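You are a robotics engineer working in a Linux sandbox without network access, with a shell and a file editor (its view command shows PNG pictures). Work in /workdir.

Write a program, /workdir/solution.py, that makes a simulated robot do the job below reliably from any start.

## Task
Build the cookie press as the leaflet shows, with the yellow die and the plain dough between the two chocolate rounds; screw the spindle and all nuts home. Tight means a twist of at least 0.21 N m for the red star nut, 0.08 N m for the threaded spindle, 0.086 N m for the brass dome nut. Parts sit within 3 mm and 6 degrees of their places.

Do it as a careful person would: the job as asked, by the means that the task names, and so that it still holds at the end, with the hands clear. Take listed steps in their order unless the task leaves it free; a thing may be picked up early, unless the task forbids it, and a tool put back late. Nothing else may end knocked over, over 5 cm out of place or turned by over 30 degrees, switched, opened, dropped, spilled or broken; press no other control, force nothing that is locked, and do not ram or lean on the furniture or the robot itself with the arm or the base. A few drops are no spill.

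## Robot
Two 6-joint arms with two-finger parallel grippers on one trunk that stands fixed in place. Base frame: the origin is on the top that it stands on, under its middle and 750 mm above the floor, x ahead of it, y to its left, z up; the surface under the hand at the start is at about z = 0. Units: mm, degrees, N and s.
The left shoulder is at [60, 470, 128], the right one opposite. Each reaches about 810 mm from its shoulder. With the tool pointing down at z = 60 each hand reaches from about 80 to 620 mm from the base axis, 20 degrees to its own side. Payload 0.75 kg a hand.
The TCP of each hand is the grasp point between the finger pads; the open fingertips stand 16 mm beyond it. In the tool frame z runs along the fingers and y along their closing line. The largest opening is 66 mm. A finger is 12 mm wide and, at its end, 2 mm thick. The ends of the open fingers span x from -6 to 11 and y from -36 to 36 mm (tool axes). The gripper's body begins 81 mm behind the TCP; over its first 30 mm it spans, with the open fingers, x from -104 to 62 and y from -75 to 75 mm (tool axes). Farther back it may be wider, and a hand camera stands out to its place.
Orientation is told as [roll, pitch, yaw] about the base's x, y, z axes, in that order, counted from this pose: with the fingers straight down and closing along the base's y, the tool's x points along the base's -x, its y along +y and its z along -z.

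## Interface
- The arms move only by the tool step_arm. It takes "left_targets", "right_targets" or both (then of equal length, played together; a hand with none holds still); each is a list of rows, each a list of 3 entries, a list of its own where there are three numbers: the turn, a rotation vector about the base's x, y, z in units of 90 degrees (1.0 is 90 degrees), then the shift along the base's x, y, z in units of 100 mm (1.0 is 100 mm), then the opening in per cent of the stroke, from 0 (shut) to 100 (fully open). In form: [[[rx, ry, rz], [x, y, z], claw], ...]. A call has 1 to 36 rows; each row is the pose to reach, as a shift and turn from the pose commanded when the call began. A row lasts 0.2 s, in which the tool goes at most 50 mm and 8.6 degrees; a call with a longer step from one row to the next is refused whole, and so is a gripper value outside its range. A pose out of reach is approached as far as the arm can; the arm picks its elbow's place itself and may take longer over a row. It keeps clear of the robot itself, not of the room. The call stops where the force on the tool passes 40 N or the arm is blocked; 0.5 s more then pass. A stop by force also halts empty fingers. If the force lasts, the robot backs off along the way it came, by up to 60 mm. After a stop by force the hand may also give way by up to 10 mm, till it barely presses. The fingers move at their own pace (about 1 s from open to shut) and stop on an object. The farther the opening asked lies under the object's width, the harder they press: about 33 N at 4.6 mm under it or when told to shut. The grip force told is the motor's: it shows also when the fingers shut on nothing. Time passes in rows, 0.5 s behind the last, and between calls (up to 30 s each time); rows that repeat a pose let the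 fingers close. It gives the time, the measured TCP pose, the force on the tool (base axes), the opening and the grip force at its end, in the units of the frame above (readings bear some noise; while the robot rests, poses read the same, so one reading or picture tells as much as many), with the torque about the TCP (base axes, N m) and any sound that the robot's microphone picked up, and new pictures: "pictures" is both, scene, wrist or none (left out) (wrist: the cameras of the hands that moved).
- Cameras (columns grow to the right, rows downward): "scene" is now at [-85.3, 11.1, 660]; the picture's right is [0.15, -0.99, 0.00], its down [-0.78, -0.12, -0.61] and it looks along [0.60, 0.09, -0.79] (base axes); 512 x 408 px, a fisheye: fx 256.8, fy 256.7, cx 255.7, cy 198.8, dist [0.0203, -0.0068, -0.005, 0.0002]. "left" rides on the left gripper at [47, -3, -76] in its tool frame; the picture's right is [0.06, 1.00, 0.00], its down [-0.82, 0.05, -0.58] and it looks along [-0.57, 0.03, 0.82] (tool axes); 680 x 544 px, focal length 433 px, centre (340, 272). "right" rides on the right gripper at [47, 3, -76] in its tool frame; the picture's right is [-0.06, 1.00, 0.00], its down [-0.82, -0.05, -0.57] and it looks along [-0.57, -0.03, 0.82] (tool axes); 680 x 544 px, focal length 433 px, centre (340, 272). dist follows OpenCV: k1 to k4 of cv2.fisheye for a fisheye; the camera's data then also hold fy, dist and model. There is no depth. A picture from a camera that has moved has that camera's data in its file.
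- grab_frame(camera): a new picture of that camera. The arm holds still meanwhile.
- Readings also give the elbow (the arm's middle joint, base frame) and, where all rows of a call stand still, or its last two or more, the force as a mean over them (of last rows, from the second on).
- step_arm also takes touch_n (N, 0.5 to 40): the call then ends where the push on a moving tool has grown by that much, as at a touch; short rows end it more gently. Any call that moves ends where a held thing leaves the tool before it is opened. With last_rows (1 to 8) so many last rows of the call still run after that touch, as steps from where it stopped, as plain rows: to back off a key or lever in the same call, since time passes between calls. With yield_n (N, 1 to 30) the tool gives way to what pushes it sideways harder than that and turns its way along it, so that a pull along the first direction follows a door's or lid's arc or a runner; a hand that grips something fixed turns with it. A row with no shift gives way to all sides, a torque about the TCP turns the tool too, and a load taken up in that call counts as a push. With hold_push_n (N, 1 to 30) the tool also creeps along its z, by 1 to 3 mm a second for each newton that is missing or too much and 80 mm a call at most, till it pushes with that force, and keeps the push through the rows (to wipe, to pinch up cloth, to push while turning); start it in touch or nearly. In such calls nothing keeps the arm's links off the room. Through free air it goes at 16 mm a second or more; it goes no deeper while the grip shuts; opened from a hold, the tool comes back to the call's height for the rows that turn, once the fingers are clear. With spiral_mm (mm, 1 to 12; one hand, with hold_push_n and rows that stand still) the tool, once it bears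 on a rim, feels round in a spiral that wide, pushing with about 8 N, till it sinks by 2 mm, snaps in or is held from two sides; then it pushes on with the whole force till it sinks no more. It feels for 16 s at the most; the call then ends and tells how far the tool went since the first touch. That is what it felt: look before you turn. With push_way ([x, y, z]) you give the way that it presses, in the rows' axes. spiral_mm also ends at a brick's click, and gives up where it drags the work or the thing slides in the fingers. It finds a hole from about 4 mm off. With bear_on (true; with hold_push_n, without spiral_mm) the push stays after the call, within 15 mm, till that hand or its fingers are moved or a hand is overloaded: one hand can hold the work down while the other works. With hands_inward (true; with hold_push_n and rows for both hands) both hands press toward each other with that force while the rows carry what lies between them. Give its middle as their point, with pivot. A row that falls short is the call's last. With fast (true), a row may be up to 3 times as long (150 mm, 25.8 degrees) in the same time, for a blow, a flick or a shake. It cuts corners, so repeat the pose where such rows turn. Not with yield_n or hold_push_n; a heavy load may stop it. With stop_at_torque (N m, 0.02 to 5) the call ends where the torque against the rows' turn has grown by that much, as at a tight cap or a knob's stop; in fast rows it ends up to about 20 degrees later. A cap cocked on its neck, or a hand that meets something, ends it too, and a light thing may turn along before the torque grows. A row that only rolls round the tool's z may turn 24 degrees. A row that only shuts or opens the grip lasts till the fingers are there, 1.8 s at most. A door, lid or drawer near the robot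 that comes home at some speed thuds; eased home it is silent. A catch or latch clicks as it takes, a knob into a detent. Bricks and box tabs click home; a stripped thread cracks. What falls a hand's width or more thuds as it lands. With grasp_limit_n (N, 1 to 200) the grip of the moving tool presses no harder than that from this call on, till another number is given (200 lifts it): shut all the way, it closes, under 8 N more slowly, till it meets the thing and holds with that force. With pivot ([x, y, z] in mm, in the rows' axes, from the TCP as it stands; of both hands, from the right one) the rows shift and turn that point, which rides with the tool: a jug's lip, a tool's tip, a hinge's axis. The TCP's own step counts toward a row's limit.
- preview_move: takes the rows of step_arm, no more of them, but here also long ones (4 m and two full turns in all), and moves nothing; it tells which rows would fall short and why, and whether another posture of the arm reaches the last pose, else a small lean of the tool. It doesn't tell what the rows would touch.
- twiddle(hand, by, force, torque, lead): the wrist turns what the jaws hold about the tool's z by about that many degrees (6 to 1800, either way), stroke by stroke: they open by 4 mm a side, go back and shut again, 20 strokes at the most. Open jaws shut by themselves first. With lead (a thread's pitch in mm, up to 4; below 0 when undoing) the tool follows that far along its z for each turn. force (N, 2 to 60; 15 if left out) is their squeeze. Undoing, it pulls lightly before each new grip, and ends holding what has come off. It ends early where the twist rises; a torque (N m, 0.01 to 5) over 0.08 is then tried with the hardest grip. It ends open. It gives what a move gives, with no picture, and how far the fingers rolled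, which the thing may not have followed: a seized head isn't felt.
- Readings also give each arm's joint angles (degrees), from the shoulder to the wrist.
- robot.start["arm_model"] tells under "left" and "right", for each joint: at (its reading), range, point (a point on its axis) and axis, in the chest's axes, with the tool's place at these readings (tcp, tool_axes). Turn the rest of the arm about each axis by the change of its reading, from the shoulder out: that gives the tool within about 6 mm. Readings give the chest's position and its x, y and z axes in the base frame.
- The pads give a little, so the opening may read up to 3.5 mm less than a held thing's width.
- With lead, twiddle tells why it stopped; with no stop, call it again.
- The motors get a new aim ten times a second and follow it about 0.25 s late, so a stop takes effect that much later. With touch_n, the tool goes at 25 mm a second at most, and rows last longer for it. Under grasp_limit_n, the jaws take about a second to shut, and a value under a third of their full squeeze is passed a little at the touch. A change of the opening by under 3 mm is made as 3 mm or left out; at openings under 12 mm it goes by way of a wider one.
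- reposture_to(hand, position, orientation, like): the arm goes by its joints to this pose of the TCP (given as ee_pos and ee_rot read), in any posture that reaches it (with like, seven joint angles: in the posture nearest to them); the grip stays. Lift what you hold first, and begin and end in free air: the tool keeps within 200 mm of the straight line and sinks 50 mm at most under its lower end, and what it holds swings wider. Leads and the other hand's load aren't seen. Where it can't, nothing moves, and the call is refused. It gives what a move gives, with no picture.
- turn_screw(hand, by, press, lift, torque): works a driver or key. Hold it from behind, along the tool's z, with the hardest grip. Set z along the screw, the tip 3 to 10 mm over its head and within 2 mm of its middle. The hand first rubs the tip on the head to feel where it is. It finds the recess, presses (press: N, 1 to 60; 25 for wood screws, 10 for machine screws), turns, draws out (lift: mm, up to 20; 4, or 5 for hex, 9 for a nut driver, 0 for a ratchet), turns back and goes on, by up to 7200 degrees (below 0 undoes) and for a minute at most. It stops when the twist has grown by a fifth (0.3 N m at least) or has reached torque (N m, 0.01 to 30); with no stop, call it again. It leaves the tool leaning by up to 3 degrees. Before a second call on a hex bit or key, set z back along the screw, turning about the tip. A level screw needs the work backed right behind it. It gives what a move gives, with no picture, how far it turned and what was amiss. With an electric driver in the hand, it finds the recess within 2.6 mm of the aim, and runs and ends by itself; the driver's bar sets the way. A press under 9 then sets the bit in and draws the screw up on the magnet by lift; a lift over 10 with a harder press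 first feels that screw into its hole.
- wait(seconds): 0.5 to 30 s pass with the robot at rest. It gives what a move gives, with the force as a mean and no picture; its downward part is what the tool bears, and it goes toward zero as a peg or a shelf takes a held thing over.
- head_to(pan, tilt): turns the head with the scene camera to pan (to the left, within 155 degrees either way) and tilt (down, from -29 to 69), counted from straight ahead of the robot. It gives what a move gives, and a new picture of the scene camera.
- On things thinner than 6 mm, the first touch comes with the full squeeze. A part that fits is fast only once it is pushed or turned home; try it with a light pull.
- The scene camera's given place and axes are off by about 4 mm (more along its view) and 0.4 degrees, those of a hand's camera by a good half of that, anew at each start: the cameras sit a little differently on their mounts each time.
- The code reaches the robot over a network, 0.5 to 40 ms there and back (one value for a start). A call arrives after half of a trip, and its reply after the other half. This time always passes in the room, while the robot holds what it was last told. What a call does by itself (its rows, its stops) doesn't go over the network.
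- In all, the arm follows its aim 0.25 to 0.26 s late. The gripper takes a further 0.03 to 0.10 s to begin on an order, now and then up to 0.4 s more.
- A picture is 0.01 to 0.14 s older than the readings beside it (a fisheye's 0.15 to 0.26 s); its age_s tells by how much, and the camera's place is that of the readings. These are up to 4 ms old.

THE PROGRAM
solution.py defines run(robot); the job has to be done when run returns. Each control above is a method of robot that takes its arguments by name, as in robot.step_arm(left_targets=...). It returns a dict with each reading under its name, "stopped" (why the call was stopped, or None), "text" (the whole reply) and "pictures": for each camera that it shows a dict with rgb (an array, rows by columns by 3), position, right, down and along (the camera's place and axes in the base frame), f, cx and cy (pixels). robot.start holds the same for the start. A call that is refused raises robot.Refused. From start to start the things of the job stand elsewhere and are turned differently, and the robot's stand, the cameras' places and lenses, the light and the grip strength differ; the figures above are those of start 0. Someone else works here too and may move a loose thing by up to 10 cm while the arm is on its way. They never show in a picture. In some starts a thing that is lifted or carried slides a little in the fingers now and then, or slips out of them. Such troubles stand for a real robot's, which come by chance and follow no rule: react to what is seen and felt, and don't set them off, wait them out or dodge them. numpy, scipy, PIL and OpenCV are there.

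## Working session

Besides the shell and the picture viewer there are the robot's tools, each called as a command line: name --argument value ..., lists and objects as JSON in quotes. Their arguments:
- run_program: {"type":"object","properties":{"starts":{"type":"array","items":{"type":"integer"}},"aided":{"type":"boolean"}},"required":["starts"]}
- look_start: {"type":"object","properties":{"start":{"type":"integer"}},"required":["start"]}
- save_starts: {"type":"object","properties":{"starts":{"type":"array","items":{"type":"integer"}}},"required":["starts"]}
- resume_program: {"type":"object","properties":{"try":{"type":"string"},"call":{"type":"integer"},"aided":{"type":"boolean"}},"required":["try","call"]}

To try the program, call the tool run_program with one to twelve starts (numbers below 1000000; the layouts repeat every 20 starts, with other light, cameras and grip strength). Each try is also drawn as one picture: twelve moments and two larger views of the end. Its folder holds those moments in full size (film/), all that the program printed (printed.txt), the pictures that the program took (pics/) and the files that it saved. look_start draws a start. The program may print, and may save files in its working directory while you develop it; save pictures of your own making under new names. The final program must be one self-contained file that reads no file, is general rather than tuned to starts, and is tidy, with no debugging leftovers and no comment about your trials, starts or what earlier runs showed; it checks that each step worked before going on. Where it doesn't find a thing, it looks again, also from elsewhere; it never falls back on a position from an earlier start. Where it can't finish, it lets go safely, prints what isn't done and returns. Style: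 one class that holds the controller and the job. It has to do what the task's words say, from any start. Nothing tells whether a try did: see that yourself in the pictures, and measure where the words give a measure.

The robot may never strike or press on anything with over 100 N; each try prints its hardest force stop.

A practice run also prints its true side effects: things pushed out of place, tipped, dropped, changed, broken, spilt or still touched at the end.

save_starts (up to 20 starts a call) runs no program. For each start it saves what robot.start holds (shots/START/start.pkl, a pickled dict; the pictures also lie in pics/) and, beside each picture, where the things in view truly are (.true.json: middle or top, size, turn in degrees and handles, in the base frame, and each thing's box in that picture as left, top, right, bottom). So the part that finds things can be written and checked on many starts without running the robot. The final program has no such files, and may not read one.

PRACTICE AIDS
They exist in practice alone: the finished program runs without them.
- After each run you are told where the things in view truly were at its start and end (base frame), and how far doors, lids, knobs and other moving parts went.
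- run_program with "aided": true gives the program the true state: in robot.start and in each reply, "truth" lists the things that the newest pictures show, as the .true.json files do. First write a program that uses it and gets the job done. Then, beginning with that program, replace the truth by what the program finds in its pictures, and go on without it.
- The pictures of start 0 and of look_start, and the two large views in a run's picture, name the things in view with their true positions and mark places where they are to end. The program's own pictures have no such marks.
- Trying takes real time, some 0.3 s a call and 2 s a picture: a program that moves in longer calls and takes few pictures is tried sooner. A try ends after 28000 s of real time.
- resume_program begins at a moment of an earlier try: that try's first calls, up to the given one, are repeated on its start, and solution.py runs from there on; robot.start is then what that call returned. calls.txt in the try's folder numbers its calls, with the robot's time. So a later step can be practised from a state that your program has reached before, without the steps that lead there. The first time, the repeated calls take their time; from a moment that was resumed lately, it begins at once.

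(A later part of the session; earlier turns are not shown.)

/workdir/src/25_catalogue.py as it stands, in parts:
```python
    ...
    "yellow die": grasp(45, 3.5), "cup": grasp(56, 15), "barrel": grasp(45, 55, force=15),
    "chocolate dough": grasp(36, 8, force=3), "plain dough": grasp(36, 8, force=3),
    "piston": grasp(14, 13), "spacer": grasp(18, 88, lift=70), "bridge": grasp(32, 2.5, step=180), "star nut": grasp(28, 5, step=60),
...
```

resume_program --try "015_start7" --call 316

```text
start 7: the program ran to its end; ended at 867 s after 264 calls; force stops 0; side effects: pr dough2 is still touched; picture: runs/018_start7/film.png
truly, at the start (base frame, mm): cookie press base middle [266.0, 104.0, 101.0], turned 117.0 degrees; drip dish middle [250.0, -73.0, 18.0], turned -87.0 degrees; cradle plate middle [265.0, 392.0, 15.0], turned -90.0 degrees; brass die cup middle [328.0, -69.0, 25.0], turned -87.0 degrees; yellow flower die middle [257.0, -217.0, 15.0], turned -87.0 degrees; clear press barrel middle [410.0, -36.0, 50.0], turned 133.0 degrees; chocolate dough round middle [331.0, -141.0, 21.0], turned -87.0 degrees; plain dough round middle [335.0, -213.0, 21.0], turned -87.0 degrees; chocolate dough round middle [338.0, -285.0, 21.0], turned -87.0 degrees; white piston middle [425.0, -139.0, 23.0], turned 15.0 degrees; spacer tube middle [430.0, 450.0, 65.0], turned -90.0 degrees; spacer tube middle [430.0, 395.0, 65.0], turned -90.0 degrees; press bridge middle [343.0, 392.0, 20.0], turned -90.0 degrees; black hand grip middle [420.0, 267.0, 16.0], turned -90.0 degrees; red star nut middle [260.0, 263.0, 19.0], turned -90.0 degrees; red star nut middle [322.0, 263.0, 19.0], turned -90.0 degrees
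truly, at the end (base frame, mm): cookie press base middle [162.0, 60.0, 101.0], turned -179.0 degrees; cradle plate middle [162.0, 59.0, 57.0], turned 1.0 degrees; brass die cup middle [162.0, 59.0, 67.0], turned -106.0 degrees; yellow flower die middle [162.0, 58.0, 70.0], turned -90.0 degrees; clear press barrel middle [161.0, 59.0, 114.0], turned 121.0 degrees; chocolate dough round middle [331.0, -142.0, 21.0], turned -79.0 degrees; plain dough round middle [337.0, -212.0, 21.0], turned -82.0 degrees; chocolate dough round middle [345.0, -283.0, 19.0], turned -79.0 degrees; white piston middle [425.0, -139.0, 23.0], turned 15.0 degrees; spacer tube middle [430.0, 450.0, 65.0], turned -90.0 degrees; spacer tube middle [430.0, 395.0, 65.0], turned -90.0 degrees; press bridge middle [343.0, 392.0, 20.0], turned -90.0 degrees; black hand grip middle [420.0, 267.0, 16.0], turned -90.0 degrees; red star nut middle [260.0, 263.0, 19.0], turned -90.0 degrees; red star nut middle [322.0, 263.0, 19.0], turned -90.0 degrees; threaded spindle middle [430.0, 330.0, 53.0], turned -90.0 degrees
hand): the held thing left the tool; the commanded pose is now the measured one
```

```bash
cd /workdir; d=$(ls -d runs/* | tail -1); echo $d; grep -v "  \(feel\|settle\|option\)\|travel\|search" $d/log.txt | cut -c1-420 | head -190
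```

```text
runs/018_start7
[2 522s] chocolate dough 1
[12 534s] test 4 [(30.7, 4.9), (30.7, 4.8)]
[18 543s] test 4 [(30.7, 4.3), (30.7, 4.5)]
[25 552s] test 4 [(31.2, 3.6), (31.2, 3.8)]
[30 561s] test 4 [(30.5, 5.1), (30.5, 5.2)]
[37 570s] test 4 [(30.7, 4.9), (30.7, 4.4)]
[42 578s] test 4 [(30.5, 4.6), (30.5, 4.2)]
[50 588s] test 4 [(30.7, 4.6), (30.7, 4.8)]
[56 597s] test 4 [(31.0, 3.6), (31.0, 4.0)]
[66 609s] test 4 [(30.7, 4.8), (30.5, 4.4)]
[73 620s] test 4 [(30.2, 4.8), (30.2, 4.2)]
[81 631s] test 4 [(30.0, 5.5), (30.0, 5.4)]
[86 638s] test 4 [(30.5, 4.7), (30.5, 4.9)]
[91 644s] fit chocolate dough 1 0.69 [ 0.29 -1.08 -0.31 -0.    0.   -0.  ] [ 332.12 -139.77    9.58]
[93 647s] plain dough
[100 656s] test 3 [(30.7, 4.5), (30.7, 4.8)]
[111 669s] test 3 [(31.4, 4.1), (31.4, 3.5)]
[119 679s] test 3 [(31.0, 4.1), (31.0, 4.0)]
[127 690s] test 3 [(30.5, 4.0), (30.7, 5.0)]
[136 701s] test 3 [(31.2, 3.7), (31.2, 3.7)]
[141 709s] test 3 [(31.0, 4.3), (31.0, 4.0)]
[147 718s] test 3 [(31.7, 3.2), (31.7, 2.9)]
[152 725s] test 3 [(32.4, 2.3), (32.4, 2.0)]
[158 733s] test 3 [(31.9, 3.3), (31.9, 2.8)]
[169 747s] test 3 [(30.5, 4.9), (30.5, 4.7)]
[175 756s] test 3 [(30.2, 4.0), (31.7, 3.0)]
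[189 772s] test 3 [(30.2, 3.8), (30.5, 4.8)]
[194 778s] fit plain dough 0.72 [ 2.56  0.63  0.1   0.01 -0.01  0.  ] [ 338.25 -209.53    9.51]
[196 781s] chocolate dough 2
[203 790s] test 2 [(31.7, 3.8), (31.7, 3.7)]
[217 806s] test 2 [(32.2, 3.6), (32.2, 2.5)]
[223 815s] test 2 [(31.7, 3.0), (31.7, 3.4)]
[232 826s] test 2 [(30.7, 4.3), (30.7, 4.5)]
[242 838s] test 2 [(33.4, 2.0), (33.4, 2.0)]
[247 845s] test 2 [(33.4, 1.6), (33.4, 1.7)]
[254 854s] test 2 [(33.6, 1.3), (33.1, 1.4)]
[263 866s] test 2 [(33.6, 1.5), (26.9, 0.6)]
[264 867s] Traceback (most recent call last):
  File "solution.py", line 1775, in run
  File "solution.py", line 1793, in main
  File "solution.py", line 1154, in feel
  File "solution.py", line 1130, in nudge
  File "solution.py", line 1102, in play
<run_path>.Setback: stopped in row 2 (right hand): the held thing left the tool; the commanded pose is now the measured one

[264 867s] END cpu 3 MB 152
```

```bash
cd /workdir; sed -i 's/force=3)/force=3.5)/g' src/25_catalogue.py; python mk.py 16 015_start7:5:12
```

```text
runs/015_start7 5 call 30 (add the resumed calls) t 518
```

resume_program --try "015_start7" --call 316

```text
start 7: the program ran to its end; ended at 1343 s after 391 calls; force stops 0; side effects: none; picture: runs/019_start7/film.png
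truly, at the start (base frame, mm): cookie press base middle [266.0, 104.0, 101.0], turned 117.0 degrees; drip dish middle [250.0, -73.0, 18.0], turned -87.0 degrees; cradle plate middle [265.0, 392.0, 15.0], turned -90.0 degrees; brass die cup middle [328.0, -69.0, 25.0], turned -87.0 degrees; yellow flower die middle [257.0, -217.0, 15.0], turned -87.0 degrees; clear press barrel middle [410.0, -36.0, 50.0], turned 133.0 degrees; chocolate dough round middle [331.0, -141.0, 21.0], turned -87.0 degrees; plain dough round middle [335.0, -213.0, 21.0], turned -87.0 degrees; chocolate dough round middle [338.0, -285.0, 21.0], turned -87.0 degrees; white piston middle [425.0, -139.0, 23.0], turned 15.0 degrees; spacer tube middle [430.0, 450.0, 65.0], turned -90.0 degrees; spacer tube middle [430.0, 395.0, 65.0], turned -90.0 degrees; press bridge middle [343.0, 392.0, 20.0], turned -90.0 degrees; black hand grip middle [420.0, 267.0, 16.0], turned -90.0 degrees; red star nut middle [260.0, 263.0, 19.0], turned -90.0 degrees; red star nut middle [322.0, 263.0, 19.0], turned -90.0 degrees
truly, at the end (base frame, mm): cookie press base middle [162.0, 60.0, 101.0], turned -179.0 degrees; drip dish middle [162.0, 60.0, 22.0], turned -45.0 degrees; cradle plate middle [162.0, 59.0, 57.0], turned 1.0 degrees; brass die cup middle [161.0, 59.0, 67.0], turned -105.0 degrees; yellow flower die middle [162.0, 59.0, 69.0], turned -90.0 degrees; clear press barrel middle [160.0, 58.0, 114.0], turned 121.0 degrees; chocolate dough round middle [160.0, 57.0, 85.0], turned -42.0 degrees; plain dough round middle [159.0, 57.0, 107.0], turned -45.0 degrees; chocolate dough round middle [160.0, 57.0, 129.0], turned -33.0 degrees; white piston middle [161.0, 58.0, 153.0], turned 44.0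 degrees; spacer tube middle [226.0, 62.0, 117.0], turned -158.0 degrees; spacer tube middle [98.0, 58.0, 117.0], turned -156.0 degrees; press bridge middle [162.0, 60.0, 182.0], turned 2.0 degrees; red star nut middle [260.0, 263.0, 19.0], turned -90.0 degrees; red star nut middle [226.0, 61.0, 201.0], turned 80.0 degrees; threaded spindle middle [430.0, 330.0, 53.0], turned -90.0 degrees
    ^^^^^^^^^^^^^^^^^^^^^^^^^^^^^^^^^^^^^^^^^
RuntimeError: step takes too long
```

```bash
cd /workdir; d=$(ls -d runs/* | tail -1); echo $d; grep -v "  \(feel\|settle\|option\)\|travel\|search" $d/log.txt | cut -c1-520 | head -190
```

```text
runs/019_start7
[0 517s] STATE 5 call 0
[2 523s] fit chocolate dough 1 0.69 [ 0.44 -0.17 -0.28 -0.    0.   -0.  ] [ 332.27 -138.86    9.61]
[15 538s] gripped chocolate dough 1 30.7 5.0
[18 545s] fit chocolate dough 1 0.5 [ 0.67  1.28 -1.25  0.1  -0.08 -0.01] [168.11  63.82 165.14]
[20 547s] fit chocolate dough 1 0.39 [-0.08 -0.08 -0.04  0.    0.    0.  ] [137.92  63.76 185.94]
[22 550s] fit chocolate dough 1 0.43 [-0.26  0.05 -0.01  0.    0.    0.  ] [185.1   62.53 193.91]
[22 550s] fit barrel 0.76 [-0.09 -0.05 -0.11  0.01 -0.    0.  ] [161.6   60.83  72.88]
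[28 557s] entered chocolate dough 1 6.6 [-0.35 -0.3  73.38  0.17  0.03 -0.05]
[34 566s] fit chocolate dough 1 0.67 [0.66 0.63 0.37 0.39 0.09 0.09] [162.26  61.46  73.25]
[34 566s] seated chocolate dough 1 [0.51 0.76 0.37] 0.4
[34 566s] STATE 6 call 34
[36 572s] fit plain dough 0.7 [ 0.61 -0.7  -0.16  0.   -0.    0.  ] [ 336.3  -210.87    9.26]
[42 581s] gripped plain dough 30.5 4.9
[45 587s] fit plain dough 0.36 [-0.3   0.13  0.02 -0.   -0.    0.  ] [165.55  61.78 165.24]
[47 589s] fit plain dough 0.36 [-0.16 -0.23 -0.11 -0.   -0.    0.  ] [138.21  63.12 184.88]
[49 592s] fit plain dough 0.35 [-0.13  0.15  0.04  0.    0.    0.  ] [185.09  59.96 189.54]
[49 592s] fit barrel 0.75 [ 0.08 -0.02 -0.08  0.01  0.02  0.  ] [161.68  60.81  72.8 ]
[58 602s] entered plain dough 5.9 [ 0.24  1.63 52.09  0.67 -0.16  0.14]
[64 610s] fit plain dough 0.76 [ 0.66  1.48  0.69  0.35 -0.22  0.04] [162.26  62.26  95.49]
[64 610s] seated plain dough [0.31 1.59 0.68] 0.4
[64 610s] STATE 7 call 64
[66 617s] fit chocolate dough 2 0.69 [ 0.12 -0.2  -0.21 -0.    0.    0.  ] [ 339.99 -282.51    9.43]
[72 627s] gripped chocolate dough 2 29.8 5.3
[75 633s] fit chocolate dough 2 0.37 [-0.42 -0.3  -0.14 -0.   -0.    0.  ] [163.3   60.58 165.64]
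[77 636s] fit chocolate dough 2 0.41 [ 1.46  0.54 -1.56  0.21 -0.02  0.27] [139.4   64.47 181.49]
[79 638s] fit chocolate dough 2 0.41 [ 0.61  0.83 -1.74 -0.43  0.18  0.17] [185.82  61.06 187.43]
[79 638s] fit barrel 0.77 [-0.2   0.18 -0.07 -0.01  0.01 -0.  ] [161.48  60.99  72.72]
[86 647s] entered chocolate dough 2 6.7 [-0.61 -0.58 29.28  0.05  0.15  0.04]
[92 658s] fit chocolate dough 2 0.68 [-0.82 -2.27 -0.65 -0.24  0.32 -0.05] [160.5   58.67 116.07]
[92 658s] seated chocolate dough 2 [-0.3  -2.4  -0.65] 0.4
[92 658s] STATE 8 call 92
[94 665s] fit piston 0.76 [ 0.21 -0.21 -0.08  0.   -0.   -0.  ] [ 426.32 -135.71   10.4 ]
[101 672s] gripped piston 12.5 33.0
[104 678s] fit piston 0.61 [ 0.33 -0.66 -0.62  0.34  0.12 -0.05] [165.77  62.95 169.8 ]
[106 681s] fit piston 0.57 [ 0.12  0.38 -0.19  0.4  -0.1   0.  ] [138.15  68.93 187.72]
[108 684s] fit piston 0.6 [ 0.33 -0.1  -0.38  0.63 -0.03 -0.03] [185.37  57.72 186.29]
[108 684s] fit barrel 0.75 [-0.65 -1.29 -0.09 -0.01 -0.   -0.  ] [160.83  59.7   72.63]
[115 692s] entered piston 6.2 [ 0.16 -0.72  7.79  0.02  0.09  0.17]
[117 694s] set in piston -0.2 [ 0.31 -0.57  1.79  0.12  0.06  0.17]
[123 704s] fit piston 0.82 [-0.24 -0.56  0.95  0.67 -0.02  0.16] [160.36  59.07 139.58]
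[123 704s] seated piston [-0.1  -0.59  0.95] 0.7
[123 704s] STATE 9 call 123
[126 713s] fit spacer 1 0.68 [ 0.21  0.44 -0.05  0.01 -0.    0.  ] [426.76 453.74   9.6 ]
[133 721s] gripped spacer 1 16.8 32.5
[136 728s] fit spacer 1 0.67 [ 0.53  0.18  0.26 -0.1   0.23  0.05] [230.08  61.36 219.63]
[138 732s] fit spacer 1 0.71 [-0.08  0.01  0.03 -0.05 -0.05 -0.  ] [248.57  71.67 213.85]
[140 736s] fit spacer 1 0.67 [0.29 0.01 0.1  0.02 0.03 0.  ] [202.12  50.56 213.04]
[140 736s] fit base 0.63 [ 0.66  0.39  0.02 -0.01  0.06  0.04] [162.07  61.46  -1.36]
[146 744s] entered spacer 1 6.4 [  0.12  -0.26 133.58  -0.16  -0.14  -0.08]
[167 766s]   stir 1.5 [ 0.42  0.08 -2.1 ]
[171 770s] set in spacer 1 1.2 [ 1.03 -2.75  1.21 -2.18 -0.75 -0.04]
[177 781s] fit spacer 1 0.74 [ 0.51 -0.62 -0.21  0.03 -0.08 -0.01] [226.65  62.73  60.34]
[177 781s] seated spacer 1 [ 0.49 -0.64 -0.21] 0.1
[177 781s] STATE 10 call 177
[179 788s] fit spacer 2 0.64 [ 0.32  0.37 -0.05  0.02 -0.01  0.  ] [427.18 398.72   9.76]
[184 793s] gripped spacer 2 15.8 33.6
[187 800s] fit spacer 2 0.51 [ 0.88  0.71 -0.29 -0.15  0.21 -0.  ] [101.21  58.25 219.83]
[189 803s] fit spacer 2 0.68 [ 0.38 -0.24 -0.24 -0.51 -0.14  0.  ] [123.1   57.53 214.02]
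[191 806s] fit spacer 2 0.65 [ 0.33  0.04 -0.39 -0.19 -0.15  0.  ] [ 74.58  57.94 211.01]
[191 806s] fit base 0.77 [ 0.13  0.09 -0.03  0.01  0.04  0.13] [162.2   61.55  -1.38]
[198 815s] entered spacer 2 7.2 [  0.54   0.07 132.76   0.44  -0.05  -0.09]
[220 838s]   stir 1.5 [ 0.1  -0.55 -0.04]
[222 842s]   stir 2.5 [ 0.   -0.27 -0.02]
[224 846s]   stir 3.5 [ 0.    0.02 -0.11]
[224 846s] set in spacer 2 2.4 [ 0.64 -0.47  2.38 -1.56 -0.06  0.09]
[230 856s] fit spacer 2 0.74 [ 0.31 -0.69 -0.5  -0.12 -0.26  0.  ] [98.67 58.73 60.25]
[230 856s] seated spacer 2 [ 0.28 -0.7  -0.5 ] 0.3
[230 856s] STATE 11 call 230
[232 862s] fit bridge 0.89 [ 0.52  0.07 -0.33  0.02  0.   -0.09] [340.86 394.72   9.42]
[238 869s] gripped bridge 31.4 32.8
[241 877s] fit bridge 0.79 [-0.14  0.23  0.59 -0.07 -0.29 -0.12] [168.7   63.85 217.28]
[243 880s] fit bridge 0.81 [-0.1  -0.17 -0.02 -0.    0.11  0.02] [161.11  80.73 210.  ]
[245 883s] fit bridge 0.83 [ 0.38  0.12  0.02 -0.05 -0.06 -0.07] [162.36  35.02 211.19]
[245 883s] fit base 0.76 [ 0.92 -0.42  0.15 -0.    0.   -0.11] [163.12  61.14  -1.23]
[251 891s] entered bridge 5.6 [-0.04  0.33 24.42  0.16 -0.13 -0.03]
[255 897s]   stir 1.5 [ 0.23  0.97 -0.2 ]
[256 900s]   stir 2.5 [-0.16 -1.1   0.07]
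[257 903s]   stir 3.5 [-0.01 -0.43 -0.02]
[258 904s] set in bridge 13.5 [ 0.08 -0.13 13.52 -2.14 -0.37  0.09]
[264 912s] fit bridge 0.35 [-0.5   1.26  1.06  1.56 -0.12 -0.2 ] [163.    62.25 171.83]
[266 917s] fit bridge 0.78 [ 1.88 -2.09 10.77 -1.58 -2.48  1.31] [165.37  58.9  181.54]
[266 917s] seated bridge [ 1.79 -2.14 10.78] 2.9
[266 917s] SETBACK bridge the bridge is not on its seat
[270 924s] fit bridge 0.9 [-0.91  1.17  1.56  0.98  1.86 -1.26] [164.46  60.07 183.11]
[274 932s] fit base 0.8 [-0.65 -1.21 -0.78 -0.27  0.08 -0.21] [162.46  59.93  -2.01]
[274 932s] seated bridge [ 1.83 -0.01 12.21] 0.7
[276 939s] fit bridge 0.87 [ 0.07  0.4  -0.08 -0.    0.03 -0.2 ] [164.53  60.47 183.03]
[283 947s] gripped bridge 31.7 33.3
[286 950s] fit bridge 0.83 [-0.21  0.17  0.3   0.13 -0.02  0.18] [163.46  58.73 221.64]
[288 952s] fit bridge 0.81 [-0.57 -0.01  0.61  0.09 -0.1  -0.13] [158.68  83.28 211.93]
[290 956s] fit bridge 0.82 [-0.38 -0.26  0.42  0.19  0.24  0.1 ] [163.68  34.25 214.86]
[290 956s] fit base 0.76 [ 0.68  0.83  0.03  0.04  0.02 -0.2 ] [163.29  60.83  -1.08]
[296 964s] entered bridge 5.5 [-0.06  0.27 24.54  0.01  0.15  0.12]
[300 970s]   stir 1.5 [-1.22  0.42 -1.08]
[301 972s]   stir 2.5 [-0.79  0.11 -1.79]
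[305 976s] set in bridge 1.2 [-1.52 -0.53  1.2  -1.59 -0.18  0.08]
[311 985s] fit bridge 0.9 [-0.85  0.09  0.75 -0.21  0.05 -0.04] [162.51  60.82 171.67]
[311 985s] seated bridge [-0.84  0.12  0.75] 0.2
[311 985s] STATE 12 call 311
[313 991s] fit star nut 1 0.78 [0.33 0.65 0.03 0.   0.   0.21] [320.2  266.01  10.45]
[323 1001s] gripped star nut 1 26.6 33.1
[326 1007s] fit star nut 1 0.68 [ 0.92  0.29 -0.14  0.2   0.39 -0.29] [233.99  59.72 218.6 ]
[328 1011s] fit star nut 1 0.68 [-0.02 -0.01  0.18  0.24 -0.09 -0.34] [254.26  43.55 208.03]
[330 1014s] fit star nut 1 0.68 [-0.02 -0.07  0.2   0.05 -0.15 -0.24] [207.94  43.61 207.11]
[330 1014s] fit base 0.66 [-1.02  0.62 -0.04  0.03  0.14 -0.  ] [162.27  61.45  -1.12]
[339 1025s] entered star nut 1 6.7 [-0.25  0.4   9.3  -0.14 -0.07  0.09]
[339 1025s] STATE star nut 1 call 339
[340 1097s] twiddle [ -2.83  -2.79   5.31  -2.65   1.26 174.72] [-68.59  15.28 -16.9   -0.31  89.4  175.22] 66.0 None ['time_s: 1097.0', 'fingers rolled: 133.0', 'strokes: 5'] ['stopped', 'text', 'time_s', 'left_ee_pos', 'left_ee_rot', 'left_ft_force', 'left_mean force', 'left_ft_torque', 'left_gripper_width', 'left_finger_force', 'left_joint angles', 'left_elbow', 'right_ee_pos', 'right_ee_rot', 'right_ft_force', 'right_mean force', 'right_ft_torque', 'right_gripper_width', 'right_finger_force', 'right_joint angle
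[356 1179s] twiddle [ -2.64  -3.45  -1.17  -0.14  -1.73 175.06] [-68.24  17.41 -18.81  -1.02  91.61 175.23] 66.0 None ['time_s: 1179.2', 'fingers rolled: 3.0', 'strokes: 3'] ['stopped', 'text', 'time_s', 'left_ee_pos', 'left_ee_rot', 'left_ft_force', 'left_mean force', 'left_ft_torque', 'left_gripper_width', 'left_finger_force', 'left_joint angles', 'left_elbow', 'right_ee_pos', 'right_ee_rot', 'right_ft_force', 'right_mean force', 'right_ft_torque', 'right_gripper_width', 'right_finger_force', 'right_joint angles'
[373 1258s] twiddle [ -6.22  -4.53  -2.77  -0.14  -0.15 174.82] [-68.52  16.56 -17.25  -1.44  89.97 175.18] 66.0 None ['time_s: 1257.9', 'fingers rolled: 3.0', 'strokes: 3'] ['stopped', 'text', 'time_s', 'left_ee_pos', 'left_ee_rot', 'left_ft_force', 'left_mean force', 'left_ft_torque', 'left_gripper_width', 'left_finger_force', 'left_joint angles', 'left_elbow', 'right_ee_pos', 'right_ee_rot', 'right_ft_force', 'right_mean force', 'right_ft_torque', 'right_gripper_width', 'right_finger_force', 'right_joint angles'
[391 1343s] twiddle [ -1.5   -0.57  -1.97  -1.96  -0.98 175.03] [-68.41  16.15 -16.79  -0.14  89.93 175.09] 66.0 None ['time_s: 1343.4', 'fingers rolled: 3.0', 'strokes: 3'] ['stopped', 'text', 'time_s', 'left_ee_pos', 'left_ee_rot', 'left_ft_force', 'left_mean force', 'left_ft_torque', 'left_gripper_width', 'left_finger_force', 'left_joint angles', 'left_elbow', 'right_ee_pos', 'right_ee_rot', 'right_ft_force', 'right_mean force', 'right_ft_torque', 'right_gripper_width', 'right_finger_force', 'right_joint angles'
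[391 1343s] Traceback (most recent call last):
  File "solution.py", line 1775, in run
  File "solution.py", line 1787, in main
  File "solution.py", line 1781, in steps
  File "solution.py", line 1658, in persist
  File "solution.py", line 1701, in fit_part
  File "solution.py", line 1716, in screw
  File "solution.py", line 1224, in look
  File "solution.py", line 1220, in snap
  File "solution.py", line 1092, in play
  File "solution.py", line 1738, in f
RuntimeError: step takes too long

[391 1343s] END cpu 59 MB 168
```

```bash
cd /workdir; ls; wc -l src/*.py
```

```text
ba0.py
ba1.py
build.py
dev_log.py
dv.py
ed.py
exp
fake.py
lg.py
mk.py
mont.py
pics
plot.py
py
runs
shots
solution.py
src
start0
v
  198 src/10_geom.py
   90 src/15_body.py
   80 src/20_parts.py
   90 src/25_catalogue.py
  237 src/30_vision.py
  156 src/35_search.py
  118 src/40_calib.py
  246 src/50_arms.py
  156 src/60_look.py
  232 src/70_handle.py
  115 src/80_job.py
 1718 total
```

```bash
cd /workdir; cat src/10_geom.py src/25_catalogue.py
```

```text
"""Builds the cookie press.

The arms are first calibrated on the leaflet with their hand cameras.  The base
is slid to where both arms reach it.  Then each part is found by its outline,
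gripped, measured in the fingers, lined up with its seat by sight, set in by
feel, and looked at again.  Lengths are in mm and angles in degrees; a pose is
a 4 x 4 matrix in the base frame unless its name says otherwise.
"""
from itertools import combinations, product, takewhile
from types import SimpleNamespace as Record

import cv2
import numpy as np
from scipy import sparse
from scipy.sparse.csgraph import connected_components, dijkstra

# ---------------------------------------------------------------- geometry

X, Y, Z = np.eye(3)
DOWN = np.diag([-1.0, 1.0, -1.0])


def norm(v):
    return np.linalg.norm(v, axis=-1)


def unit(v):
    return v / np.maximum(norm(v), 1e-9)[..., None]


def turn(vector):
    """The rotation matrix of a rotation vector."""
    return cv2.Rodrigues(np.radians(np.asarray(vector, float)))[0]


def turn_of(matrix):
    """The rotation vector of a rotation matrix or pose."""
    return np.degrees(cv2.Rodrigues(np.ascontiguousarray(matrix[:3, :3]))[0].ravel())


def swing(a, b):
    """The least rotation that takes direction a to direction b."""
    return turn(unit(np.cross(a, b)) * angle(a, b))


def angle(a, b):
    return np.degrees(np.arccos(np.clip(unit(a) @ unit(b), -1, 1)))


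def heading(v):
    return np.degrees(np.arctan2(v[1], v[0]))


def wrap(degrees, period=360):
    return (degrees + period / 2) % period - period / 2


def pose(position=(0, 0, 0), rotation=np.eye(3)):
    result = np.eye(4)
    result[:3, :3], result[:3, 3] = rotation, position
    return result


def tool_pose(position, roll=0, pitch=0, yaw=0):
    return pose(position, turn(Z * yaw) @ turn(Y * pitch) @ turn(X * roll) @ DOWN)


def inverse(at):
    return pose(-at[:3, :3].T @ at[:3, 3], at[:3, :3].T)


def carry(at, points):
    return np.asarray(points) @ at[:3, :3].T + at[:3, 3]


def moved(at, shift=(0, 0, 0), rotation=np.eye(3)):
    """A pose shifted, and turned about its own origin, in the outer axes."""
    return pose(at[:3, 3] + shift, rotation @ at[:3, :3])


def offset(at, origin):
    """The shift and rotation vector that move origin to at."""
    return np.r_[at[:3, 3] - origin[:3, 3], turn_of(at[:3, :3] @ origin[:3, :3].T)]


def stepped(at, step):
    """A pose moved by an offset."""
    return moved(at, step[:3], turn(step[3:]))


def backed(tool, distance):
    return tool @ pose(-Z * distance)


def spun(at, degrees):
    """A pose turned about its own z."""
    return at @ pose(rotation=turn(Z * degrees))


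def blend(a, b, share):
    return stepped(a, offset(b, a) * share)


# -------------------------------------------------------------- kinematics

HANDS = ("left", "right")
SIDE = {"left": 1, "right": -1}
SHOULDER = {hand: np.array([60.0, 470.0 * SIDE[hand], 128.0]) for hand in HANDS}
JOINT_AXES = np.array([Z, Y, Y, X, Y, X])
LINKS = np.array([[0, 0, 0], [59.55, 0, 300], [200, 0, 0], [100, 0, 0], [0, 0, 0], [199.7, 0, 0]])
FLANGE = np.array([[0.0, 0, 1], [0, 1, 0], [-1, 0, 0]])
JOINT_LOW = np.array([-150, -60, -56, -168, 14, -168])
JOINT_HIGH = np.array([150, 66, 70, 168, 122, 168])
JOINT_JUMPS = np.array([0.07, 0.09, 0.15, 0, 0, 0])


def chain(hand, joints, shoulder_error=np.zeros(6)):
    """The tool's pose, and a point on and the direction of each joint's axis."""
    point, rotation, points, axes = SHOULDER[hand] + shoulder_error[:3], turn(shoulder_error[3:]), [], []
    for axis, link, joint in zip(JOINT_AXES, LINKS, joints):
        points.append(point)
        axes.append(rotation @ axis)
        rotation = rotation @ turn(axis * joint)
        point = point + rotation @ link
    return pose(point, rotation @ FLANGE), np.array(points), np.array(axes)


def joints_for(hand, tool):
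    """Elbow-up joint angles for a tool pose; a stretched arm if it is too far."""
    wrist = tool[:3, 3] - tool[:3, 2] * LINKS[5, 0] - SHOULDER[hand]
    upper, fore = norm(LINKS[1]), LINKS[2, 0] + LINKS[3, 0]
    crook = np.arctan2(LINKS[1, 0], LINKS[1, 2])
    bend = np.arccos(np.clip((wrist @ wrist - upper ** 2 - fore ** 2) / (2 * upper * fore), -1, 1))
    lean = (np.arctan2(norm(wrist[:2]), wrist[2]) - crook
            - np.arctan2(fore * np.sin(bend), upper + fore * np.cos(bend)))
    arm = [heading(wrist), np.degrees(lean), np.degrees(bend + crook) - 90]
    rest = (turn(Z * arm[0]) @ turn(Y * (arm[1] + arm[2]))).T @ tool[:3, :3] @ FLANGE.T
    return np.r_[arm, np.degrees([np.arctan2(rest[1, 0], -rest[2, 0]), np.arccos(np.clip(rest[0, 0], -1, 1)),
                                  np.arctan2(rest[0, 1], rest[0, 2])])]


def joint_room(joints):
    """How far the nearest joint is from the end of its usable range."""
    return min((joints - JOINT_LOW).min(), (JOINT_HIGH - joints).min())


def weight_torques(hand, joints):
    """Rough torques (N m) that the arm's own weight puts on its joints."""
    tool, points, axes = chain(hand, joints)
    masses = ((0.8, 0.3 * points[1] + 0.7 * points[2], 2), (0.35, points[2:4].mean(0), 3),
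              (0.4, points[3:5].mean(0), 4), (0.75, carry(tool, [-12, 0, -115]), 6))
    torques = np.zeros(6)
    for mass, middle, count in masses:
        lever = middle - points[:count]
        torques[:count] += 0.00981 * mass * (axes[:count, 1] * lever[:, 0] - axes[:count, 0] * lever[:, 1])
    return torques


def friction_play(hand, joints):
    """How far each joint's aim has to lead it before it moves."""
    return [0.24, 0.08, 0.12, 0.08, 0.08, 0.12] + 0.12 * np.abs(weight_torques(hand, joints))


def next_lead(lead, step, play, single):
    """The lead for a step of the joints, be it a single one or a row of a longer move."""
    if not step.any():
        return np.clip(lead, -play, play)
    if single:
        return np.where(np.abs(step) > 0.03, 0.85 * np.sign(step) * play, np.clip(lead, -0.4 * play, 0.4 * play))
    return np.clip(lead + 12 * step, -0.7 * play, 0.7 * play)


def joint_errors(arm, joints):
    """What the joints truly stand beyond their readings: offsets and sag."""
    return arm.errors[:6] + arm.errors[6:12] * weight_torques(arm.hand, joints)


def true_chain(arm, joints):
    return chain(arm.hand, joints + joint_errors(arm, joints), arm.errors[18:])


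def tip_rates(arm, tip):
    """How a point of the tool shifts, and the tool turns, for a degree of each joint."""
    tool, points, axes = true_chain(arm, arm.joints)
    return np.c_[np.radians(np.cross(axes, carry(tool, tip) - points)), axes].T


def readings_for(arm, tool):
    """The joint readings at which the tool truly has this pose."""
    shoulder = pose(SHOULDER[arm.hand])
    joints = joints_for(arm.hand, shoulder @ inverse(stepped(shoulder, arm.errors[18:])) @ tool)
    return joints - joint_errors(arm, joints - joint_errors(arm, joints))


def mount_error(arm):
    return pose(arm.errors[12:15], turn(arm.errors[15:18]))


POST_X, POST_TOP, COLLAR_TOP = 64.0, 202.0, 52.0


def post(x):
    return [solid(9, 14, COLLAR_TOP, x, rounding=(0, 0.6)), solid(5, COLLAR_TOP, 174, x, rounding=(0, 1)),
            solid(4, 174, POST_TOP, x, rounding=(0, 1.5))]


def plate(width, thickness, holes=()):
    return solid(oblong(158, width), 0, thickness, rounding=(0.2, 0.2),
                 holes=[*holes, (POST_X, 0, 5.8), (-POST_X, 0, 5.8)])


FORMS = {
    "base": shape("teal", [solid(oblong(180, 115), 0, 14, rounding=(2.5, 2.5)), *post(POST_X), *post(-POST_X),
                           solid(33.2, 14, 16.3, holes=bore(31), rounding=(0, 0.8))], repeat=180, tilts=[0]),
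    "cradle": shape("teal", [plate(58, 10, bore(23.5))], repeat=180, tilts=[0]),
    "bridge": shape("teal", [plate(32, 14), solid(12.9, 14, 20, holes=bore(7), rounding=(0, 1.2))],
                    repeat=180, tilts=[0]),
    "cup": shape("brass", [solid(22.5, 0, 13, holes=bore(18)), solid(28, 9, 30, holes=bore(23.9), rounding=(1.5, 1.5))]),
    "hand grip": shape("black", [solid(29, 0, 12, holes=bore(23.5), rounding=(2, 2)), solid(11, 0, 12, holes=bore(4.8))],
                       2.5, clarity=0.75),
    "yellow die": shape("yellow", [solid(22.5, 0, 9)]),
    "red die": shape("red", [solid(22.5, 0, 9)]),
    "blue die": shape("blue", [solid(22.5, 0, 9)]),
    "dish": shape("steel", [solid(29, 0, 16, holes=bore(26.7), rounding=(3, 0.8)), solid(26.7, 0, 2.5, rounding=(0, 0))]),
    "chocolate dough": shape("brown", [solid(18, 0, 22, rounding=(2.4, 2.4))]),
    "plain dough": shape("cream", [solid(18, 0, 22, rounding=(2.4, 2.4))]),
    "star nut": shape("red", [solid(circle(16.3, 6), 3, 17, holes=bore(4.4), rounding=(0.3, 0.3)),
                              solid(9, 0, 3, holes=bore(4.4), rounding=(0.3, 0))], 2, repeat=60),
    "piston": shape("white", [solid(19, 0, 10.5, rounding=(1.3, 1.3)), solid(7, 10.5, 26, rounding=(0, 1.2))], 2.5),
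    "dome nut": shape("brass", [solid(12.8, 0, 16), solid(10.6, 12, 22, rounding=(0, 6.5))], 2, clarity=0.8),
    "spacer": shape("steel", [solid(9, 0, 110, holes=bore(5.7), rounding=(1, 1))], 2.5, clarity=0.8, tilts=[0, 90]),
    "barrel": shape("clear", [solid(22.5, 0, 80, holes=bore(19.8), rounding=(0.3, 0.3))], clarity=0.72, tilts=[0, 90]),
    "holder": shape("wood", [solid(14, 0, 24, holes=bore(7.3), rounding=(0, 1.5))], 2, clarity=0.72, tilts=[0]),
    "spindle": shape("steel", [solid(5.6, 0, 48, rounding=(1.5, 0), crests=np.arange(5.4, 46, 4)),
                               solid(circle(14.6, 8, 22.5), 48, 63, rounding=(0.5, 0.5)),
                               solid(4, 63, 86, rounding=(0, 1))], 2, repeat=45, clarity=0.5, tilts=[90, 0]),
}


def grasp(width, floor, force=200, step=15, x=0, lift=50):
    """How a part is held: its width there, the fingertips' height on it and the squeeze.

    step is the turn between the ways to hold it, x is the place along it,
    and lift is how far it is first drawn straight up.
    """
    return Record(width=width, floor=floor, force=force, soft=force < 7, step=step, x=x, lift=lift)


GRASPS = {
    "base": grasp(18, 37), "dish": grasp(58, 8), "cradle": grasp(58, 1.8, step=180, x=8),
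    "yellow die": grasp(45, 3.5), "cup": grasp(56, 15), "barrel": grasp(45, 55, force=15),
    "chocolate dough": grasp(36, 8, force=3.5), "plain dough": grasp(36, 8, force=3.5),
    "piston": grasp(14, 13), "spacer": grasp(18, 88, lift=70), "bridge": grasp(32, 2.5, step=180), "star nut": grasp(28, 5, step=60),
    "spindle": grasp(27, 49, step=45), "hand grip": grasp(58, 2), "dome nut": grasp(25.6, 3)}


def seating(part, onto, height, entry, x=0.0, fall=0.0, bite=3.5, thread=None):
    """A part's place on another.

    It enters `entry` above that place, has to be felt going in by `bite`, and is let go `fall`
    above its place, where the hand can go no deeper.  thread is a screw's pitch and the twist to give it.
    """
    return Record(part=part, onto=onto, place=pose((x, 0, height)), entry=entry, fall=fall, bite=bite, thread=thread)


LEAFLET = (
    seating("dish", "base", 14, 2.5, bite=-2), seating("cradle", "base", COLLAR_TOP, 150, fall=39),
    seating("yellow die", "cup", 13, 17, fall=14.5, bite=1), seating("cup", "cradle", 0, 10), seating("barrel", "cup", 22, 8),
    seating("chocolate dough 1", "barrel", 0, 80, fall=74), seating("plain dough", "barrel", 22, 58, fall=52),
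    seating("chocolate dough 2", "barrel", 44, 36, fall=30), seating("piston", "barrel", 66, 14, fall=2),
    seating("spacer 1", "base", 62, 140, POST_X), seating("spacer 2", "base", 62, 140, -POST_X),
    seating("bridge", "base", 172, 30),
    seating("star nut 1", "base", 186, 16, POST_X, bite=-1.5, thread=(2, 0.3)),
    seating("star nut 2", "base", 186, 16, -POST_X, bite=-1.5, thread=(2, 0.3)),
    seating("spindle", "bridge", -5, 25, bite=-1.5, thread=(4, 0.12)), seating("hand grip", "spindle", 63, 23),
    seating("dome nut", "spindle", 75, 11, bite=-1.5, thread=(2, 0.12)))
FOOTING = seating("base", None, 0, 0)
STAND = seating("spindle", "holder", 0, 24)


def grip_pose(hold, pitch, pad=3.0):
    """The tool's pose in the frame of the part that it grips; pad is the part's place across the fingers."""
    lean = np.radians(abs(pitch))
    depth = 3 + 8 * np.sin(lean) ** 2
    height = hold.floor + depth * np.cos(lean) + 6 * np.sin(lean)
    return tool_pose((hold.x, 0, height), pitch=pitch) @ pose((-pad, 0, depth - 16))
```

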